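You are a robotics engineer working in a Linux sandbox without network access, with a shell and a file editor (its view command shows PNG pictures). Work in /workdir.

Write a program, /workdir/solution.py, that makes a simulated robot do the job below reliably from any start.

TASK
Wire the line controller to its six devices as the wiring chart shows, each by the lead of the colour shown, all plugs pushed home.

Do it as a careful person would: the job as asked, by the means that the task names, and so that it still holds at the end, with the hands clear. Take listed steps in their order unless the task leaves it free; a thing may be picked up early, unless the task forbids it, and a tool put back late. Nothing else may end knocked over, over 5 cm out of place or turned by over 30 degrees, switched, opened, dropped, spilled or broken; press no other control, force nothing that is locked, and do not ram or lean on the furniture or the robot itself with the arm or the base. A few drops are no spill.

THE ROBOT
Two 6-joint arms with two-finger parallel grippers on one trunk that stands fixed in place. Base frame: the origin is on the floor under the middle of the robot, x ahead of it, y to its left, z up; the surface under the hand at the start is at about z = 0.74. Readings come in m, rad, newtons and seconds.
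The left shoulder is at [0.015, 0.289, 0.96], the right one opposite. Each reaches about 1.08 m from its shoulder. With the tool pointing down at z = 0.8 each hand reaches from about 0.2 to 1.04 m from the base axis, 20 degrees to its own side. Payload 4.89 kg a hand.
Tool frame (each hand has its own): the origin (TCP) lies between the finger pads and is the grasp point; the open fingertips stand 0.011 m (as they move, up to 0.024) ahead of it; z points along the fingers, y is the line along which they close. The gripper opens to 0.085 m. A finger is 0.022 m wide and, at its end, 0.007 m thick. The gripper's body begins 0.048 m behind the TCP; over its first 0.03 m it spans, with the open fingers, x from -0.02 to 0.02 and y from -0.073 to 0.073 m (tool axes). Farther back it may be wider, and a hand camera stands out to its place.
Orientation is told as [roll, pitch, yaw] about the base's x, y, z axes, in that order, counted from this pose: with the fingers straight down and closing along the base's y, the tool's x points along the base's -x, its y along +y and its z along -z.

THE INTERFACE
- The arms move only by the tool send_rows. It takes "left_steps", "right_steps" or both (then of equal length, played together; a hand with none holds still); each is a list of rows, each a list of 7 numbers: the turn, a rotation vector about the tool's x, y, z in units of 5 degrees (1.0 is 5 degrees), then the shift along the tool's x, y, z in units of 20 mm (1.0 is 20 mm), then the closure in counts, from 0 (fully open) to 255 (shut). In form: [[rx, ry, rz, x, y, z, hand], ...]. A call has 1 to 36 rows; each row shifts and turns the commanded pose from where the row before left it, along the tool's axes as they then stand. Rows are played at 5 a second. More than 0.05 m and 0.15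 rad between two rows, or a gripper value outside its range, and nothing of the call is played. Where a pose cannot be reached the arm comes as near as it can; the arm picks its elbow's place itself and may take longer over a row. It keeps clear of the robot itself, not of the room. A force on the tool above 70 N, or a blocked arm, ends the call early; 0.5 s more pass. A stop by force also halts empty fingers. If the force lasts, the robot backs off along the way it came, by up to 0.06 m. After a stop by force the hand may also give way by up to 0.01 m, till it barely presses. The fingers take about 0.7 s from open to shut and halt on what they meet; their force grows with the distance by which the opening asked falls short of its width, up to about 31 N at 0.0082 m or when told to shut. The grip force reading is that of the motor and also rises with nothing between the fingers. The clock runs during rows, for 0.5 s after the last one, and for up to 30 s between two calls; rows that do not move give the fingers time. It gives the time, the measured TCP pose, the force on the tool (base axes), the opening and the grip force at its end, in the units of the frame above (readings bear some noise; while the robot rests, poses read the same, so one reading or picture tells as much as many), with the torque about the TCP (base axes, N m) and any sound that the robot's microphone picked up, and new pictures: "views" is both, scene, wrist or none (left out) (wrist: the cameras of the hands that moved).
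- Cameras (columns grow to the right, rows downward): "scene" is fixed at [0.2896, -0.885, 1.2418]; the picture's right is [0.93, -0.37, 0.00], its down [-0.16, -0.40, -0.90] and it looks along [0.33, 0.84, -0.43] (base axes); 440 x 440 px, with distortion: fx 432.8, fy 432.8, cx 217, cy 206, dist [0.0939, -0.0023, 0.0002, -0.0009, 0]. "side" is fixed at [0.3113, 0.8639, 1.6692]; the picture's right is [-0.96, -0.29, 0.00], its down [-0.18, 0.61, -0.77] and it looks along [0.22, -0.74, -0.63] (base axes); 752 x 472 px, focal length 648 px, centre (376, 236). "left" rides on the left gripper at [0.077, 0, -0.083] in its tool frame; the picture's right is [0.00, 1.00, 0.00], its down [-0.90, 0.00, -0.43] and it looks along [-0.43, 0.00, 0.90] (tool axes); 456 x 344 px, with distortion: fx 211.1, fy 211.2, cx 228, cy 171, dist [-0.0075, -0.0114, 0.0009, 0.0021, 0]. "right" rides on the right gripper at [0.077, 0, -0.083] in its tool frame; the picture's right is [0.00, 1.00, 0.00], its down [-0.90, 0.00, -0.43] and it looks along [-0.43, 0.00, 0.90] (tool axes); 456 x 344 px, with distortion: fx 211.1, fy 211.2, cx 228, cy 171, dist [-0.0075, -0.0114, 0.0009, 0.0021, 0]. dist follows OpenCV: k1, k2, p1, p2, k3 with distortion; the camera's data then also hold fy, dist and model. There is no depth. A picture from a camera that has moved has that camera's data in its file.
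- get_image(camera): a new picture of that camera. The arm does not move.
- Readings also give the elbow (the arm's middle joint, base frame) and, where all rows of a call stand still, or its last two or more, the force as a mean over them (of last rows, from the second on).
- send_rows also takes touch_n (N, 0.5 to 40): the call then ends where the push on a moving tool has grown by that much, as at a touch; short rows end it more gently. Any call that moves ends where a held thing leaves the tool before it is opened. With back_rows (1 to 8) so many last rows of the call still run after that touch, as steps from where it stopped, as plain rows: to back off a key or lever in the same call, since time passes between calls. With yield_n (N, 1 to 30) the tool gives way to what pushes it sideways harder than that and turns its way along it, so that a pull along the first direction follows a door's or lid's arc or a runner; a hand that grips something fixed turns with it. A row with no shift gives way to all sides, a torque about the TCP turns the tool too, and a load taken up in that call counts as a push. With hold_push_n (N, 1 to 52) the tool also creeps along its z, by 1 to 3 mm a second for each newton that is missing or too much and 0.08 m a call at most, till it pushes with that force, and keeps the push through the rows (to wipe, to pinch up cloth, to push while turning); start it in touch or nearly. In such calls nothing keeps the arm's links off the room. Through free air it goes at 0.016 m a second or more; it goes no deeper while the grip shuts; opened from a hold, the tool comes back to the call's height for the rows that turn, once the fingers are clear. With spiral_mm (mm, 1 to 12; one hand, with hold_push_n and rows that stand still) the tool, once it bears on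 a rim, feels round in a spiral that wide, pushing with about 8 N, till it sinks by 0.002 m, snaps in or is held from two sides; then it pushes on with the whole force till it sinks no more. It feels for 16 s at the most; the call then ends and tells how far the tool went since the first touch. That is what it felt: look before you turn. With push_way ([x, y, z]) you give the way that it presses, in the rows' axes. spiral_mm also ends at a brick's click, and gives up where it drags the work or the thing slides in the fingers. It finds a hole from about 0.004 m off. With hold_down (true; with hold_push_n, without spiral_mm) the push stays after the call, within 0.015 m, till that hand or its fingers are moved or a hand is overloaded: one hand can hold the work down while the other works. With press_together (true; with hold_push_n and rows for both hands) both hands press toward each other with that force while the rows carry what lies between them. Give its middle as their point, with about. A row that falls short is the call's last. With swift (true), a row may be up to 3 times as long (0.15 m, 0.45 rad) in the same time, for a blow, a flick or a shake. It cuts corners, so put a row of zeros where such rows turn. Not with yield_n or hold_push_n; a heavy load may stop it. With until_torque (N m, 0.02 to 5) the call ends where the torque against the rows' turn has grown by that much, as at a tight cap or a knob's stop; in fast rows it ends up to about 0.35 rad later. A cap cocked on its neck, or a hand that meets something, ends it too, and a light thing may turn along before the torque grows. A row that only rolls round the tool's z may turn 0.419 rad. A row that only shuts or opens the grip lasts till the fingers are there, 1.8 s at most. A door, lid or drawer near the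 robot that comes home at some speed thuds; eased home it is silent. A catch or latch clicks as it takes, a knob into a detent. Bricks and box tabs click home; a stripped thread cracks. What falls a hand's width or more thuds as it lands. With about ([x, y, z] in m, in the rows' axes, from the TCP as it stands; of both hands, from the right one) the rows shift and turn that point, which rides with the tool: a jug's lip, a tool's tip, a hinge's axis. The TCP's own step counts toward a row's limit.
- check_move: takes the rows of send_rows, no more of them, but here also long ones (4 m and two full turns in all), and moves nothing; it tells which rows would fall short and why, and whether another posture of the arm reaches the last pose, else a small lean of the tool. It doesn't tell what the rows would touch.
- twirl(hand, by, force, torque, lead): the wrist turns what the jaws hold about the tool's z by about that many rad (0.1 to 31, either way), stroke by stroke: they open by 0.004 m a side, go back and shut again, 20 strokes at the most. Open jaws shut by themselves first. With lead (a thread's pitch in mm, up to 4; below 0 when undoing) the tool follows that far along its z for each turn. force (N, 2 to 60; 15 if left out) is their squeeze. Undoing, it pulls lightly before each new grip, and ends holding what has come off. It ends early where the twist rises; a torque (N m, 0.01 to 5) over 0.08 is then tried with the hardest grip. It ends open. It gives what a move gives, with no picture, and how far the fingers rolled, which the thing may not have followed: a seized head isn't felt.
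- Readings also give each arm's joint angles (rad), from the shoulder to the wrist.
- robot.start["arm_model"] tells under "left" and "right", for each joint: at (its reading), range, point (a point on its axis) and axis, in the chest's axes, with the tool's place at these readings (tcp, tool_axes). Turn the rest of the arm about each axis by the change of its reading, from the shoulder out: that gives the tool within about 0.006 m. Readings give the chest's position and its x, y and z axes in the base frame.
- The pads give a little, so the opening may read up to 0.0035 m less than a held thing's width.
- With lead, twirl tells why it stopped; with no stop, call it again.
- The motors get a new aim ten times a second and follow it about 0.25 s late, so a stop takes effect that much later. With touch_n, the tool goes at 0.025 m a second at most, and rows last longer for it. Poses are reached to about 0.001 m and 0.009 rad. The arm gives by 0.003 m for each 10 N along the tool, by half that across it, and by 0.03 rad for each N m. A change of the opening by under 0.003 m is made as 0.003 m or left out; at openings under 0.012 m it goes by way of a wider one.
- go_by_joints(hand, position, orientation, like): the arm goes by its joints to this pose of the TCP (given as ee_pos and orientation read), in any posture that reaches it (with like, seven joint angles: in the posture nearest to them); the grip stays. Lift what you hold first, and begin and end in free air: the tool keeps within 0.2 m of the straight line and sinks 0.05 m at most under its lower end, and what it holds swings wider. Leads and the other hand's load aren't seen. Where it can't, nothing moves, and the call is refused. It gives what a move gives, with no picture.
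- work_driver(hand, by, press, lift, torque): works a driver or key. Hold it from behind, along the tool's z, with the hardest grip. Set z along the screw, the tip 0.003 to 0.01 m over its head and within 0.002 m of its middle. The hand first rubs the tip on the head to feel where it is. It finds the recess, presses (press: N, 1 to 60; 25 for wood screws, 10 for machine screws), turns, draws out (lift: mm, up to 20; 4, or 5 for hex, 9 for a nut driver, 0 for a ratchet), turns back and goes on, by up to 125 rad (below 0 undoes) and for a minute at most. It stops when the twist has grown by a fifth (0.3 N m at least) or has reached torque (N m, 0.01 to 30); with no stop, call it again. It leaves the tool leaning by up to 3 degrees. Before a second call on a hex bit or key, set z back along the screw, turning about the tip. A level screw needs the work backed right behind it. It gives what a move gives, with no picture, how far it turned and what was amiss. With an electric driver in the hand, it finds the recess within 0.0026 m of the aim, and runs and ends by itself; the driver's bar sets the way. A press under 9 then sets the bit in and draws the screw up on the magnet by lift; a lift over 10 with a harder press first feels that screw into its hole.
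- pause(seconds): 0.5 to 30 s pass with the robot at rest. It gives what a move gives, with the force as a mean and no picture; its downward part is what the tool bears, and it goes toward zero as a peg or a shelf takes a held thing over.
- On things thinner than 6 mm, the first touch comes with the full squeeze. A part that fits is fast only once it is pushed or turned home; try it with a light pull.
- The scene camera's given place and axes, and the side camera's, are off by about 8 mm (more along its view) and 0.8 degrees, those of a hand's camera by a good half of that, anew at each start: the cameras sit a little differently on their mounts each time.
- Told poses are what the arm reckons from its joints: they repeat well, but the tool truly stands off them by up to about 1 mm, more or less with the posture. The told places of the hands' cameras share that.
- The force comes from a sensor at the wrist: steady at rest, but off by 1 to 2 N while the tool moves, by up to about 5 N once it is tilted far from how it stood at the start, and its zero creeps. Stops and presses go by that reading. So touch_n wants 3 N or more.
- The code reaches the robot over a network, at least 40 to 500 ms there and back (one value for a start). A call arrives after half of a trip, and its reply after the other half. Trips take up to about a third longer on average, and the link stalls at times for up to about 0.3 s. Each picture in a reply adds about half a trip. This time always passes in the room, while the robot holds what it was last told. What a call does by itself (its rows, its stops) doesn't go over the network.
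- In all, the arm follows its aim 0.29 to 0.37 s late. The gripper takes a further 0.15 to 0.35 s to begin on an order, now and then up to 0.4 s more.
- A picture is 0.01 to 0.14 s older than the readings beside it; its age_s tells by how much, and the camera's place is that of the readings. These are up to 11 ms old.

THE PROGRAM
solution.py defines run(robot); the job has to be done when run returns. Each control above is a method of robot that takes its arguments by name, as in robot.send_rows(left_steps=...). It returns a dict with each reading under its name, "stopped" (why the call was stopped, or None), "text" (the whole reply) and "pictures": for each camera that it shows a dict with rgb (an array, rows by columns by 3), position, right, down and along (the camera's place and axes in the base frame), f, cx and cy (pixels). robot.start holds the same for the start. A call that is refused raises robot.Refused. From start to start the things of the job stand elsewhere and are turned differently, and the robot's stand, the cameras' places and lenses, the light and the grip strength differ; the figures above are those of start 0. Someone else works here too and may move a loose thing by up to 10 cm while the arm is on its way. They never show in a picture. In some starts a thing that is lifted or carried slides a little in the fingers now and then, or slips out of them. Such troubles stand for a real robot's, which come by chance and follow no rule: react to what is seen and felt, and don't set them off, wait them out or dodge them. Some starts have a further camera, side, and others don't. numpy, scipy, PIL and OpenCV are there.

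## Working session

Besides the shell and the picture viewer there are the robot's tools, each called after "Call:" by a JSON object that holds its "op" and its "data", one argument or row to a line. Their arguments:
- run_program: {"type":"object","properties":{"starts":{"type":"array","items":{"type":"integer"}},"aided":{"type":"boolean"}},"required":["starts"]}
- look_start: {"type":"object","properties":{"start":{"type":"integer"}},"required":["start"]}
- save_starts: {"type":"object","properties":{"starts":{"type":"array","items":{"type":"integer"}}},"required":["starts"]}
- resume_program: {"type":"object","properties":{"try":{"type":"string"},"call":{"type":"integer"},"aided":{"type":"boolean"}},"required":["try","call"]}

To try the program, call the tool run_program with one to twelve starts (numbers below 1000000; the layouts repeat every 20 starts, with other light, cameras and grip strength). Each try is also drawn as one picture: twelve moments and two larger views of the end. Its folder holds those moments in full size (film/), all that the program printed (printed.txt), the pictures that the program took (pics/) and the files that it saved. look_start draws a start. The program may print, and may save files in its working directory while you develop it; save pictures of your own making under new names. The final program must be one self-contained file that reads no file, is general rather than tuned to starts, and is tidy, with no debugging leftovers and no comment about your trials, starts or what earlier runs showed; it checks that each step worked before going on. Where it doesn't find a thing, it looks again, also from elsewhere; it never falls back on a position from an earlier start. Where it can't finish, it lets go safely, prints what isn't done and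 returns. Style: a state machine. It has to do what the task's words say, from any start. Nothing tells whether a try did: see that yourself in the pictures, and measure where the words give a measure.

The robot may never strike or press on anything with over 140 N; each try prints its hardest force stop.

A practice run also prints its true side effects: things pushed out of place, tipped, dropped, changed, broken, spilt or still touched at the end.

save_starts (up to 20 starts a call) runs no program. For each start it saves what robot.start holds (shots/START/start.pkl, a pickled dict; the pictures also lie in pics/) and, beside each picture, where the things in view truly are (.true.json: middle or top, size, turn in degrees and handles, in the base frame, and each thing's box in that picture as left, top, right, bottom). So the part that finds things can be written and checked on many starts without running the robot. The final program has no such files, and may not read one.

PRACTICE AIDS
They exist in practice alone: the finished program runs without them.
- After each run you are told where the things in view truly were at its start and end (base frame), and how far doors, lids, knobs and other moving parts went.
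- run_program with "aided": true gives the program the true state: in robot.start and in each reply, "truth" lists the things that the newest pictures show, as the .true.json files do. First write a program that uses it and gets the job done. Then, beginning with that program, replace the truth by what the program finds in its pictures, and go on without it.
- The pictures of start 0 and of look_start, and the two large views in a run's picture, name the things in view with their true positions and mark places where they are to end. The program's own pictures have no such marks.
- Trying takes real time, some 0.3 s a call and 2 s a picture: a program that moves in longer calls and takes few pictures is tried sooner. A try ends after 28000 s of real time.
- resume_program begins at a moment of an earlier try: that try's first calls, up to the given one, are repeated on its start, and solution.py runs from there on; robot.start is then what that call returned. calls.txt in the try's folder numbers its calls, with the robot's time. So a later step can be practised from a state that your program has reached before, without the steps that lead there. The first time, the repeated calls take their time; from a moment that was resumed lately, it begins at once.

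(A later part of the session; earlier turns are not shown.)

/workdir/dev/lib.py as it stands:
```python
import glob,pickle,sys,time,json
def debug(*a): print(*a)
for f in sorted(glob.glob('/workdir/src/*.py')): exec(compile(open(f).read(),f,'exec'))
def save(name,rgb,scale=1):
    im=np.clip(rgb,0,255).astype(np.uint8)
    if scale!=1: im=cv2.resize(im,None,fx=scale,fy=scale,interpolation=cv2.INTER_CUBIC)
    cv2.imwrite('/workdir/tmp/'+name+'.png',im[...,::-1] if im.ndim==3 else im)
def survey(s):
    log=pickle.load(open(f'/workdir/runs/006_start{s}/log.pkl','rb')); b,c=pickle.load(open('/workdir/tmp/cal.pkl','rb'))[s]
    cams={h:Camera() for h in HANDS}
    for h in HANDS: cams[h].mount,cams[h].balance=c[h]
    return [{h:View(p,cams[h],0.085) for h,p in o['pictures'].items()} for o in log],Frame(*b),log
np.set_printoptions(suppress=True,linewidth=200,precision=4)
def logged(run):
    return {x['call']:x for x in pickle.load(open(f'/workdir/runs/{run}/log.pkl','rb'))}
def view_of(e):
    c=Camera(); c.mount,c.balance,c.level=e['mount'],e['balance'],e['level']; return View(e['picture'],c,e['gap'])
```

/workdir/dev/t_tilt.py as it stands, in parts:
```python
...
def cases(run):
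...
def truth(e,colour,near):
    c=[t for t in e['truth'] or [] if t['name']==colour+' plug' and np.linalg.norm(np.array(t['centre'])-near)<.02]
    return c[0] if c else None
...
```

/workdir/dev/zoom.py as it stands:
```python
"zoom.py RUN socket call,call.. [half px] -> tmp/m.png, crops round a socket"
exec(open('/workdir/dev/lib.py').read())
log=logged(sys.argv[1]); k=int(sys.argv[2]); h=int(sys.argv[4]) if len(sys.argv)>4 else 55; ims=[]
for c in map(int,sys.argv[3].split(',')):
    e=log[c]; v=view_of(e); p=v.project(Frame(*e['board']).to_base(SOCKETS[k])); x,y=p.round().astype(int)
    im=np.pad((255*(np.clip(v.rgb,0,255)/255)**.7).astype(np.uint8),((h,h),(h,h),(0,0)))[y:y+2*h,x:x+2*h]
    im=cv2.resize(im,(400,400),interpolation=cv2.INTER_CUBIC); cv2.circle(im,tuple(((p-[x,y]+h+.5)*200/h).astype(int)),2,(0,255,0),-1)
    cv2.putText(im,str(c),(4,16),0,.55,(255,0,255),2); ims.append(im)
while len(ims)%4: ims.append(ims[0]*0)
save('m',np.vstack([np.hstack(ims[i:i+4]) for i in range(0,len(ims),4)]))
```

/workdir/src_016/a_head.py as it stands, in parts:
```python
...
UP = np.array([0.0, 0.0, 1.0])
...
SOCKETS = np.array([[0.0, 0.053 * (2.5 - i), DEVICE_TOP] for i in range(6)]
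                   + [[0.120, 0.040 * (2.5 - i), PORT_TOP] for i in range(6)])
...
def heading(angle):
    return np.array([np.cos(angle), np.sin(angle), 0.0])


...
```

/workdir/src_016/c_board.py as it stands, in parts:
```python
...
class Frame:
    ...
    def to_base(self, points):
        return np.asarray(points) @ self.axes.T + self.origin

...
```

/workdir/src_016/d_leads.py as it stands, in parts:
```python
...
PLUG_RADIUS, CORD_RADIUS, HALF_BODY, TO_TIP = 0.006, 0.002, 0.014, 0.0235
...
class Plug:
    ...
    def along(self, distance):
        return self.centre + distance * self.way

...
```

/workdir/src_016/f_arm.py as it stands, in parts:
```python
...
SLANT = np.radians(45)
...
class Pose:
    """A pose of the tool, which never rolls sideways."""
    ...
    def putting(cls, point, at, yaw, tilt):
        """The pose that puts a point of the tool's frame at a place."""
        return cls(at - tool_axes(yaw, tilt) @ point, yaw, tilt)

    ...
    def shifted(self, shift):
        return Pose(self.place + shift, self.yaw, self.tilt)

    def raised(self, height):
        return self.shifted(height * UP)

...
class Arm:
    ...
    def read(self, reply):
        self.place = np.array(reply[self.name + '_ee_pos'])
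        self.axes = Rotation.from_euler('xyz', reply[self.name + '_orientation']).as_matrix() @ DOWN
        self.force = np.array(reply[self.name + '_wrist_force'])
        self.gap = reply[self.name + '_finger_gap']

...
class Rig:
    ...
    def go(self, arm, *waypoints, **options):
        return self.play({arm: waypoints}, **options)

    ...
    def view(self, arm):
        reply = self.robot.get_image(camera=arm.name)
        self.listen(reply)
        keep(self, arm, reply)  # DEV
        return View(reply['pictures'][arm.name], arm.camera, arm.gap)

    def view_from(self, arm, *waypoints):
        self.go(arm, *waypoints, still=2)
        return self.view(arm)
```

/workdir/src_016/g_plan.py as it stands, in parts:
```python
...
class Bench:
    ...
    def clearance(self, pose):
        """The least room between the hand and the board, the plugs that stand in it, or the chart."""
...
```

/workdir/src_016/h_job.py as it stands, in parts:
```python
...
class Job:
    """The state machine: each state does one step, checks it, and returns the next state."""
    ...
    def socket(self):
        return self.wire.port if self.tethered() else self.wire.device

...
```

View /workdir/tmp/m.png

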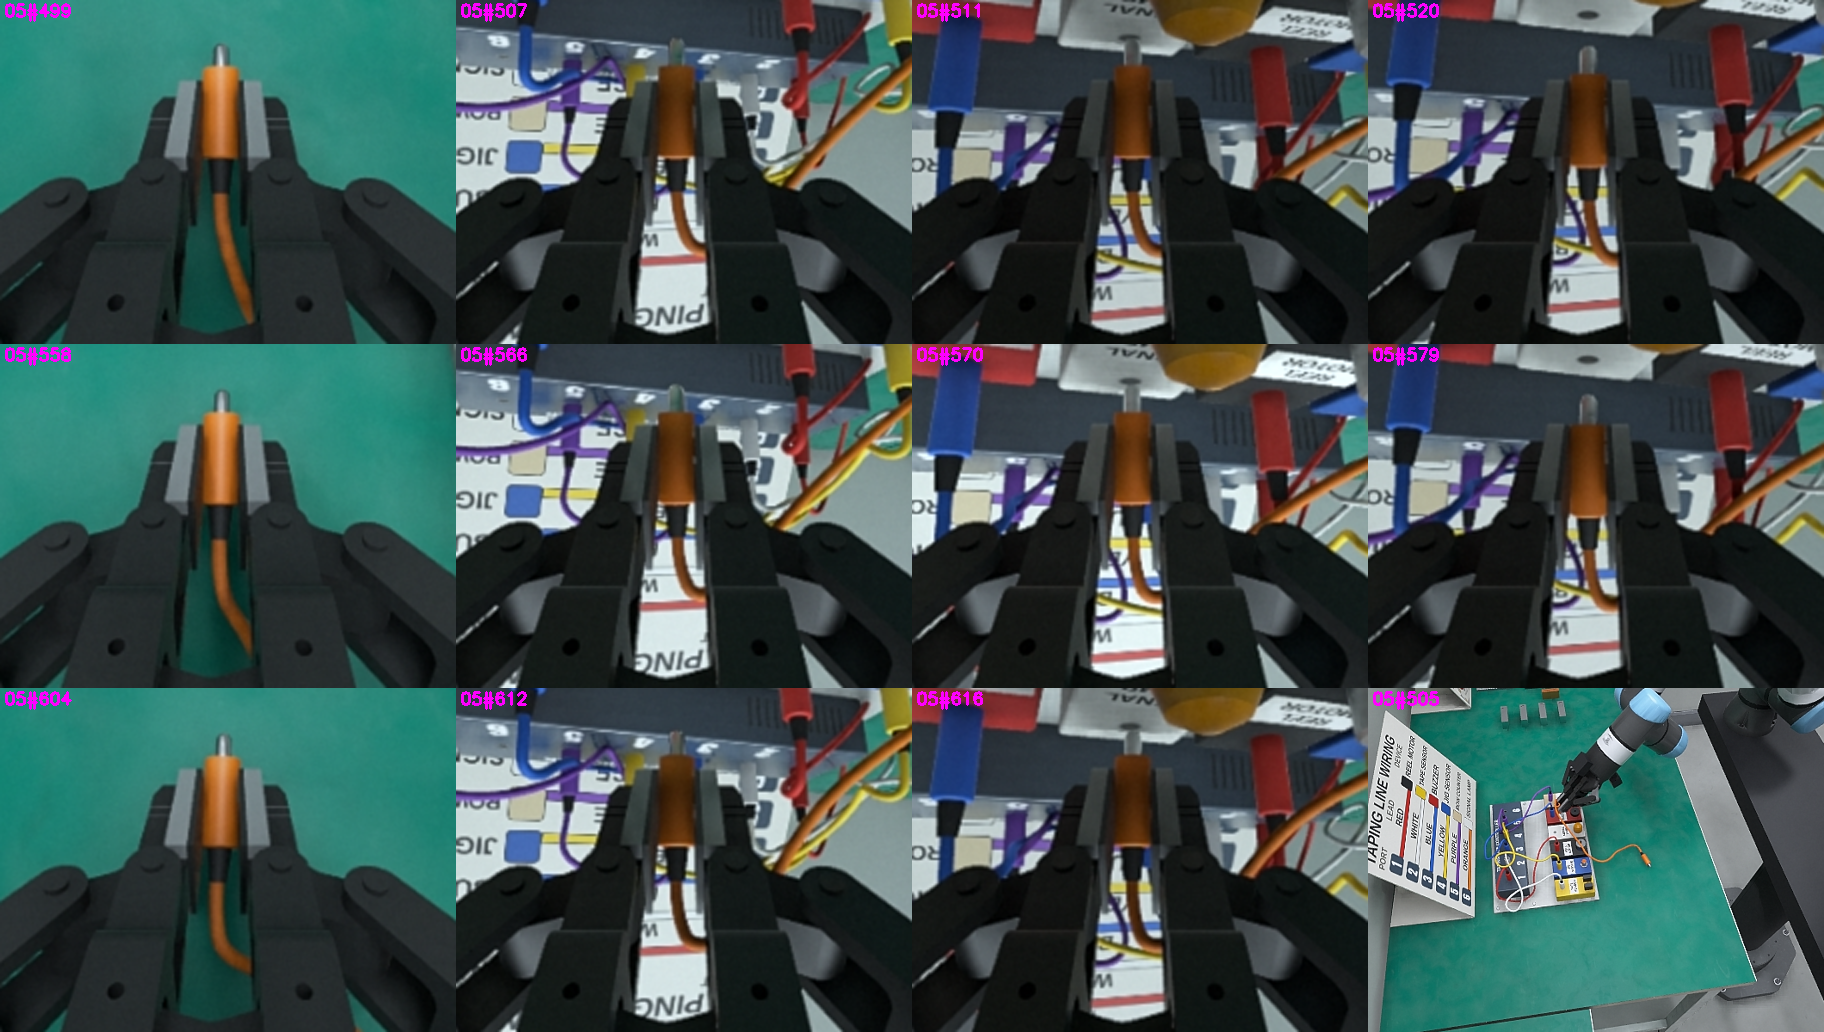

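```bash
cd /workdir && cat > tmp/t.py <<'E'
exec(open('/workdir/dev/t_tilt.py').read().split("if __name__")[0])
for run in sys.argv[1:]:
    out=[]
    for look,look2,g,h,h2,n,ok in cases(run):
        col=g['held'][0]; r=[]
        for e in (g,h):
            near=e['place']+e['axes']@e['held'][1]; t=truth(e,col,near)
            if t:
                way=e['axes']@e['held'][2]; side=e['axes'][:,1]; d=np.array(t['centre'])-near
                r.append((t['tilt'],d@np.cross(way,side)*1000))
        if len(r)==2:
            kind='P' if h['place'][0]>h['board'][0]+.06 else 'D'
            out.append(f"{kind}{90-r[0][0]}>{r[1][0]}({r[1][1]-r[0][1]:+.0f})")
    print(run[-3:],' '.join(out))
E
python tmp/t.py $(ls runs | grep '^01[56]')
```

```text
rt0 D0>0(+0) P-1>2(-0) D1>1(+0) P0>0(+0) D1>0(-0) P0>1(+0) D0>1(-0) P-1>2(+1) D0>0(+0) P0>0(-0)
rt1 D0>1(-1) P-1>2(-0) D1>2(-0) P-1>1(-1) D0>5(-2) P0>0(-1) D0>6(-0) P0>0(-2) D0>1(-1) P0>2(-2)
rt3 D0>3(-1) P0>1(+0) D0>3(-1) P0>1(-1) D-1>7(-0) P0>1(-1) D0>0(+0) P1>0(+0) D0>1(-0) P0>1(-0)
rt8 D0>1(-1) P-1>1(+0) D0>0(-0) P0>2(+0) D3>2(-0) P0>1(-0) D0>1(-0) P-1>3(+0) D0>1(-1) P0>0(-1)
102 D0>1(+0) P0>1(-1) D1>1(+1) P0>1(-0) D0>1(-1) P0>1(-2) D0>1(+2) P0>1(-0) D0>1(-1) P0>1(-1)
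104 D0>1(-0) P0>0(+0) D0>1(+2) P0>1(-1) D0>1(+0) P0>1(-0) D0>0(+1) P0>1(-0) D1>1(+1) P-1>2(-1)
105 D0>0(-0) P0>1(+1) D0>3(-0) P-1>2(-0) D0>3(-1) P0>1(+1) D0>2(-1) P0>1(+0) D0>1(-0) P0>1(+0)
106 D0>1(-0) P0>1(-0) D0>1(+0) P0>1(-1) D0>1(+0) P0>1(+0) D0>1(+0) P0>0(-1) D0>1(+0) P0>0(-0)
107 D0>1(+2) P0>2(-1) D0>1(-1) P0>0(-1) D0>1(+2) P0>0(-0) D0>1(+0) P0>1(+0) D0>0(+1) P0>0(+0)
109 D0>2(+0) P0>1(+0) D0>1(-0) P0>0(-0) D0>1(-1) P0>1(-0) D0>0(+1) P0>1(-0) D0>0(-1) P0>1(+0)
110 D0>1(-1) P0>5(-0) D0>9(-0) P0>2(-1) D0>6(-1) P0>1(-0) D0>3(-1) P0>1(-0) D0>6(+0) P-1>4(-0)
111 D0>1(+0) P0>1(-0) D0>0(+0) P0>1(-0) D0>0(+1) P0>2(-0) D0>0(+0) P0>1(-0) D0>0(+0) P0>1(-0)
```

```bash
cd /workdir && cat > dev/exp_rake.py <<'E'

def _line_up(self):
    arm=self.arm; mouth, yaw = arm.board.to_base(SOCKETS[self.socket()]), arm.aim.yaw
    seat=Pose.putting(arm.held.along(TO_TIP), mouth, yaw, -SLANT)
    self.rig.view_from(arm, seat.raised(0.04))
    for angle,R in ((-90,.03),(-90,.045),(-135,.045),(180,.045),(150,.045),(-45,.045),(0,.04),(120,.03),(-90,.06),(180,.06)):
        way=heading(self.board.yaw+np.radians(angle))
        a,b=seat.shifted(-0.012*way+0.0016*UP),seat.shifted(R*way+0.0016*UP)
        debug('rake',angle,R,self.bench.clearance(a),self.bench.clearance(b))
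        self.rig.go(arm,a.raised(.02),a,step=.006)
        self.rig.go(arm,b,step=.006,still=2)
        self.rig.view(arm)
        self.rig.view_from(arm,b.raised(.03),seat.raised(.04))
    return None
Job.line_up=_line_up
E
python dev/build.py dev +dev/exp_rake.py resume=016_start102:483; sed -n '480,486p' runs/016_start102/calls.txt | cut -c1-120
```

```text
1438 lines
480 832.6 s send_rows
481 832.7 s get_image
482 838.8 s send_rows
483 838.9 s get_image
484 840.5 s send_rows
485 840.5 s get_image
486 841.6 s send_rows
```

Call:
{"op": "resume_program", "data": {
  "try": "016_start102",
  "call": 483,
  "aided": true
}}

```text
start 102: the program ran to its end; ended at 913 s after 52 calls; force stops 0; side effects: wr orange lead a is still touched; picture: runs/017_start102/film.png
truly, at the start (base frame, m): red lead middle [0.528, 0.233, 0.743]; red plug middle [0.416, 0.207, 0.746], turned -69.0 degrees; red plug middle [0.428, 0.177, 0.746], turned -69.0 degrees; white lead middle [0.531, -0.234, 0.764]; white plug middle [0.424, -0.239, 0.746], turned -82.0 degrees; white plug middle [0.429, -0.271, 0.746], turned -82.0 degrees; blue lead middle [0.545, 0.044, 0.775]; blue plug middle [0.445, 0.074, 0.746], turned -95.0 degrees; blue plug middle [0.443, 0.043, 0.746], turned -95.0 degrees; yellow lead middle [0.726, -0.404, 0.743]; yellow plug middle [0.616, -0.436, 0.746], turned -66.0 degrees; yellow plug middle [0.629, -0.465, 0.746], turned -66.0 degrees; purple lead middle [0.622, 0.122, 0.743]; purple plug middle [0.512, 0.154, 0.746], turned -99.0 degrees; purple plug middle [0.508, 0.123, 0.746], turned -99.0 degrees; orange lead middle [0.694, -0.293, 0.743]
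truly, at the end (base frame, m): red lead middle [0.656, 0.021, 0.799]; red plug middle [0.579, -0.058, 0.788], turned -121.0 degrees; red plug middle [0.699, 0.015, 0.802], turned -14.0 degrees; white lead middle [0.663, 0.052, 0.827]; white plug middle [0.699, -0.025, 0.802], turned -63.0 degrees; white plug middle [0.579, 0.048, 0.788], turned -102.0 degrees; blue lead middle [0.665, -0.146, 0.815]; blue plug middle [0.699, -0.065, 0.802], turned -45.0 degrees; blue plug middle [0.579, -0.165, 0.788], turned -127.0 degrees; yellow lead middle [0.663, -0.018, 0.822]; yellow plug middle [0.699, -0.105, 0.802], turned -157.0 degrees; yellow plug middle [0.579, -0.005, 0.788], turned -85.0 degrees; purple lead middle [0.673, -0.201, 0.807]; purple plug middle [0.579, -0.217, 0.788], turned -104.0 degrees; purple plug middle [0.699, -0.145, 0.802], turned 99.0 degrees; orange lead middle [0.646, -0.104, 0.858]
END 913 filled [0, 1, 2, 3, 4, 5, 6, 7, 8, 9, 10] looks [2, 5, 3, 3, 2, 4]
```

```bash
cd /workdir; grep "rake" runs/017_start102/log.txt | tr '\n' ';'; python dev/zoom.py 017_start102 11 $(grep "view" runs/017_start102/log.txt | awk '{print $3}' | sed -n '1~2p' | paste -sd,) 70
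```

```text
[840] rake -90 0.03 0.01627766952966368 0.025411672371838733;[847] rake -90 0.045 0.01627766952966368 0.03297736447978816;[854] rake -135 0.045 0.01979238815542512 0.02609554387752495;[862] rake 180 0.045 0.02297623080777635 0.01825240338310258;[869] rake 150 0.045 0.02297623080777635 0.012577738594361086;[876] rake -45 0.045 0.019792388155425108 0.024470106197053716;[884] rake 0 0.04 0.02297623080777635 0.01877196708087869;[891] rake 120 0.03 0.02297623080777635 0.0022969074161305163;[898] rake -90 0.06 0.01627766952966368 0.04364434743473612;[905] rake 180 0.06 0.02297623080777635 0.01232842549614118;
```

View /workdir/tmp/m.png

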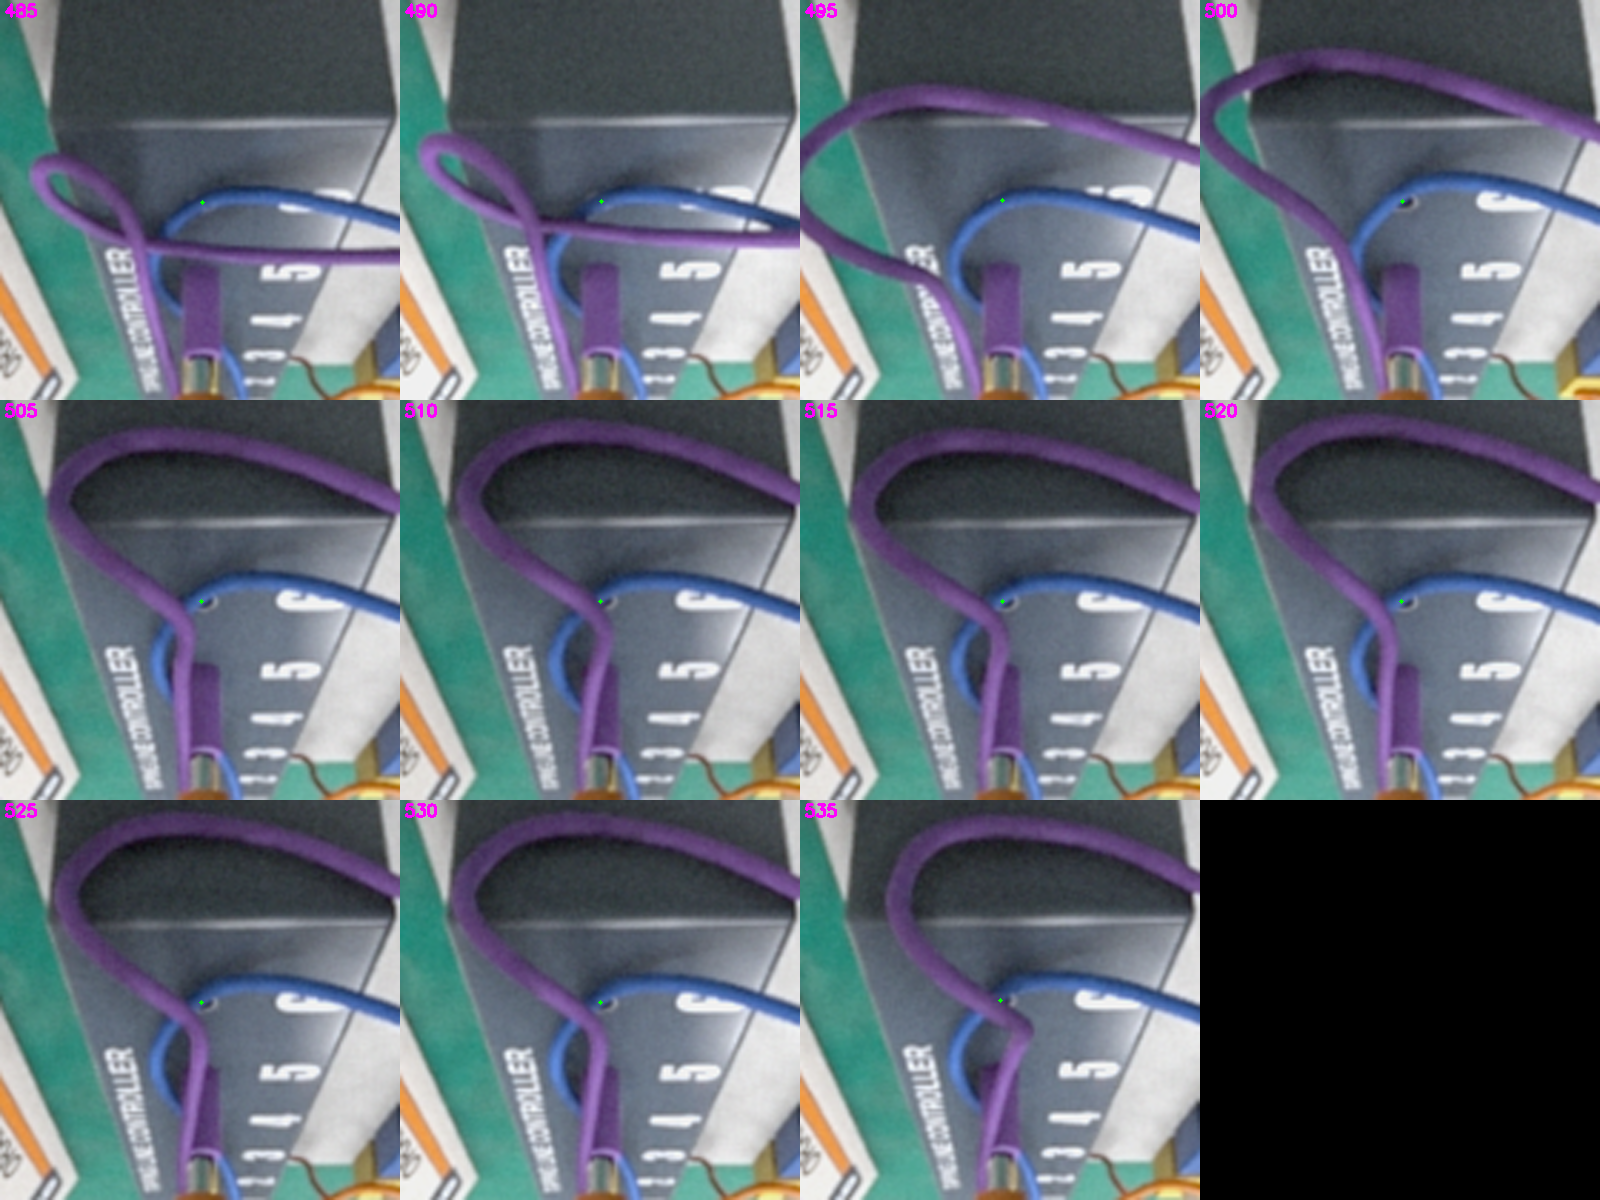

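```bash
cd /workdir && python dev/zoom.py 017_start102 11 $(grep "view" runs/017_start102/log.txt | awk '{print $3}' | sed -n '2~2p' | paste -sd,) 90; grep "^   #" runs/017_start102/log.txt | sed -n '3~3p' | cut -c1-100
```

```text
   #487 845.6 r [ 0.699  -0.2329  0.831 ] y90 t-45 e[-0.4  0.   0.4] F[-2.7  2.  -0.6] g0.0115  
   #492 852.7 r [ 0.6994 -0.2484  0.83  ] y90 t-45 e[-0.  -0.5 -0.6] F[-3.4  1.9 -0.1] g0.0115  
   #497 860.0 r [ 0.6675 -0.2348  0.8301] y90 t-45 e[-0.1 -0.  -0.5] F[-3.3  2.   0.1] g0.0115  
   #502 867.4 r [ 0.6547 -0.2024  0.8309] y90 t-45 e[0.3 0.6 0.3] F[-2.2  0.9 -0.5] g0.0115  
   #507 874.7 r [ 0.66   -0.1803  0.8299] y90 t-45 e[-0.4  0.2 -0.7] F[-3.6  2.3 -0.4] g0.0115  
   #512 882.0 r [ 0.7307 -0.2348  0.8307] y90 t-45 e[-0.5 -0.1  0.1] F[-3.5  2.2 -0.4] g0.0115  
   #517 889.2 r [ 0.7388 -0.2023  0.8307] y90 t-45 e[-0.6  0.5  0.1] F[-3.2  1.7  0. ] g0.0115  
   #522 895.9 r [ 0.6839 -0.1767  0.8302] y90 t-45 e[-0.4  0.3 -0.4] F[-2.5  0.8 -0.2] g0.0115  
   #527 903.6 r [ 0.6992 -0.2632  0.8301] y90 t-45 e[-0.3 -0.3 -0.5] F[-3.7  2.4  0.1] g0.0115  
   #532 911.5 r [ 0.6396 -0.2036  0.8312] y90 t-45 e[ 0.2 -0.6  0.6] F[-1.9  1.4  0.2] g0.0115  
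```

View /workdir/tmp/m.png

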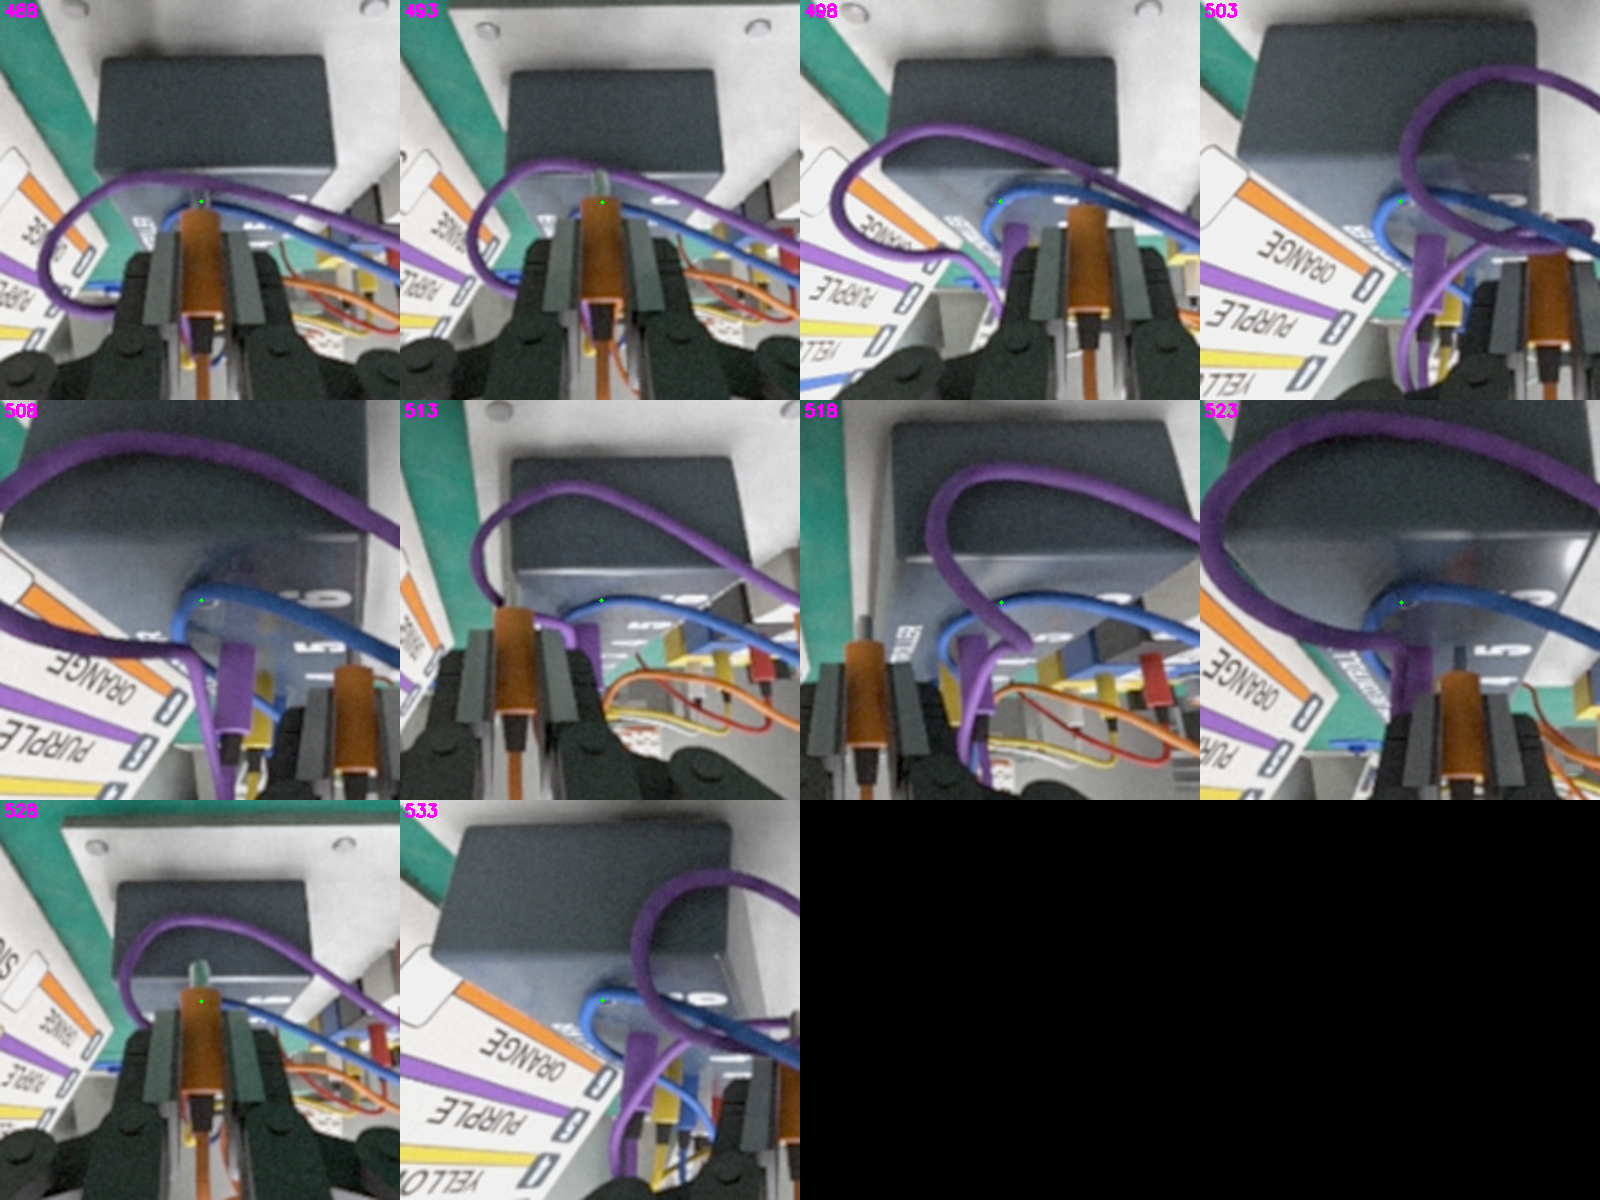

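```bash
cd /workdir && cat > dev/exp_rake.py <<'E'

def _line_up(self):
    arm=self.arm; mouth, yaw = arm.board.to_base(SOCKETS[self.socket()]), arm.aim.yaw
    seat=Pose.putting(arm.held.along(TO_TIP), mouth, yaw, -SLANT)
    self.rig.view_from(arm, seat.raised(0.04))
    for angle,R in ((-90,.022),(-90,.045),(120,.028),(180,.045),(-45,.045),(-135,.045)):
        way=heading(self.board.yaw+np.radians(angle))
        a=seat.shifted(-0.014*way)
        self.rig.go(arm,a.raised(.02),a.raised(.008),step=.01)
        t=self.rig.go(arm,a.raised(-.004),step=.001,touch_n=3)
        h=arm.place[2]-seat.place[2]
        debug('rake',angle,R,t,round(h*1000,1))
        self.rig.go(arm,a.raised(h+.0002),seat.shifted(R*way+(h+.0002)*UP),step=.004,still=2)
        self.rig.view(arm)
        self.rig.view_from(arm,arm.aim.raised(.03),seat.raised(.04))
    return None
Job.line_up=_line_up
E
python dev/build.py dev +dev/exp_rake.py resume=016_start102:483
```

```text
1440 lines
```

Call:
{"op": "resume_program", "data": {
  "try": "016_start102",
  "call": 483
}}

```text
start 102: the program ran to its end; ended at 905 s after 38 calls; force stops 0; side effects: wr orange lead a is still touched; picture: runs/018_start102/film.png
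truly, at the start (base frame, m): red lead middle [0.528, 0.233, 0.743]; red plug middle [0.416, 0.207, 0.746], turned -69.0 degrees; red plug middle [0.428, 0.177, 0.746], turned -69.0 degrees; white lead middle [0.531, -0.234, 0.764]; white plug middle [0.424, -0.239, 0.746], turned -82.0 degrees; white plug middle [0.429, -0.271, 0.746], turned -82.0 degrees; blue lead middle [0.545, 0.044, 0.775]; blue plug middle [0.445, 0.074, 0.746], turned -95.0 degrees; blue plug middle [0.443, 0.043, 0.746], turned -95.0 degrees; yellow lead middle [0.726, -0.404, 0.743]; yellow plug middle [0.616, -0.436, 0.746], turned -66.0 degrees; yellow plug middle [0.629, -0.465, 0.746], turned -66.0 degrees; purple lead middle [0.622, 0.122, 0.743]; purple plug middle [0.512, 0.154, 0.746], turned -99.0 degrees; purple plug middle [0.508, 0.123, 0.746], turned -99.0 degrees; orange lead middle [0.694, -0.293, 0.743]
truly, at the end (base frame, m): red lead middle [0.656, 0.021, 0.799]; red plug middle [0.579, -0.058, 0.788], turned -121.0 degrees; red plug middle [0.699, 0.015, 0.802], turned -14.0 degrees; white lead middle [0.663, 0.052, 0.827]; white plug middle [0.699, -0.025, 0.802], turned -63.0 degrees; white plug middle [0.579, 0.048, 0.788], turned -102.0 degrees; blue lead middle [0.666, -0.158, 0.818]; blue plug middle [0.699, -0.066, 0.802], turned -44.0 degrees; blue plug middle [0.58, -0.165, 0.789], turned -127.0 degrees; yellow lead middle [0.663, -0.018, 0.822]; yellow plug middle [0.699, -0.105, 0.802], turned -157.0 degrees; yellow plug middle [0.579, -0.005, 0.788], turned -85.0 degrees; purple lead middle [0.679, -0.185, 0.811]; purple plug middle [0.579, -0.217, 0.788], turned -104.0 degrees; purple plug middle [0.699, -0.145, 0.802], turned 99.0 degrees; orange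 lead middle [0.622, -0.113, 0.857]
END 905 filled [0, 1, 2, 3, 4, 5, 6, 7, 8, 9, 10] looks [2, 5, 3, 3, 2, 4]
```

```bash
cd /workdir; grep "rake" runs/018_start102/log.txt | tr '\n' ';'; python dev/zoom.py 018_start102 11 $(grep "view" runs/018_start102/log.txt | awk '{print $3}' | tail -12 | paste -sd,) 70
```

```text
[845] rake -90 0.022 True -1.8;[855] rake -90 0.045 True -1.8;[866] rake 120 0.028 True -1.9;[876] rake 180 0.045 True -1.9;[887] rake -45 0.045 True 0.8;[899] rake -135 0.045 True -1.9;
```

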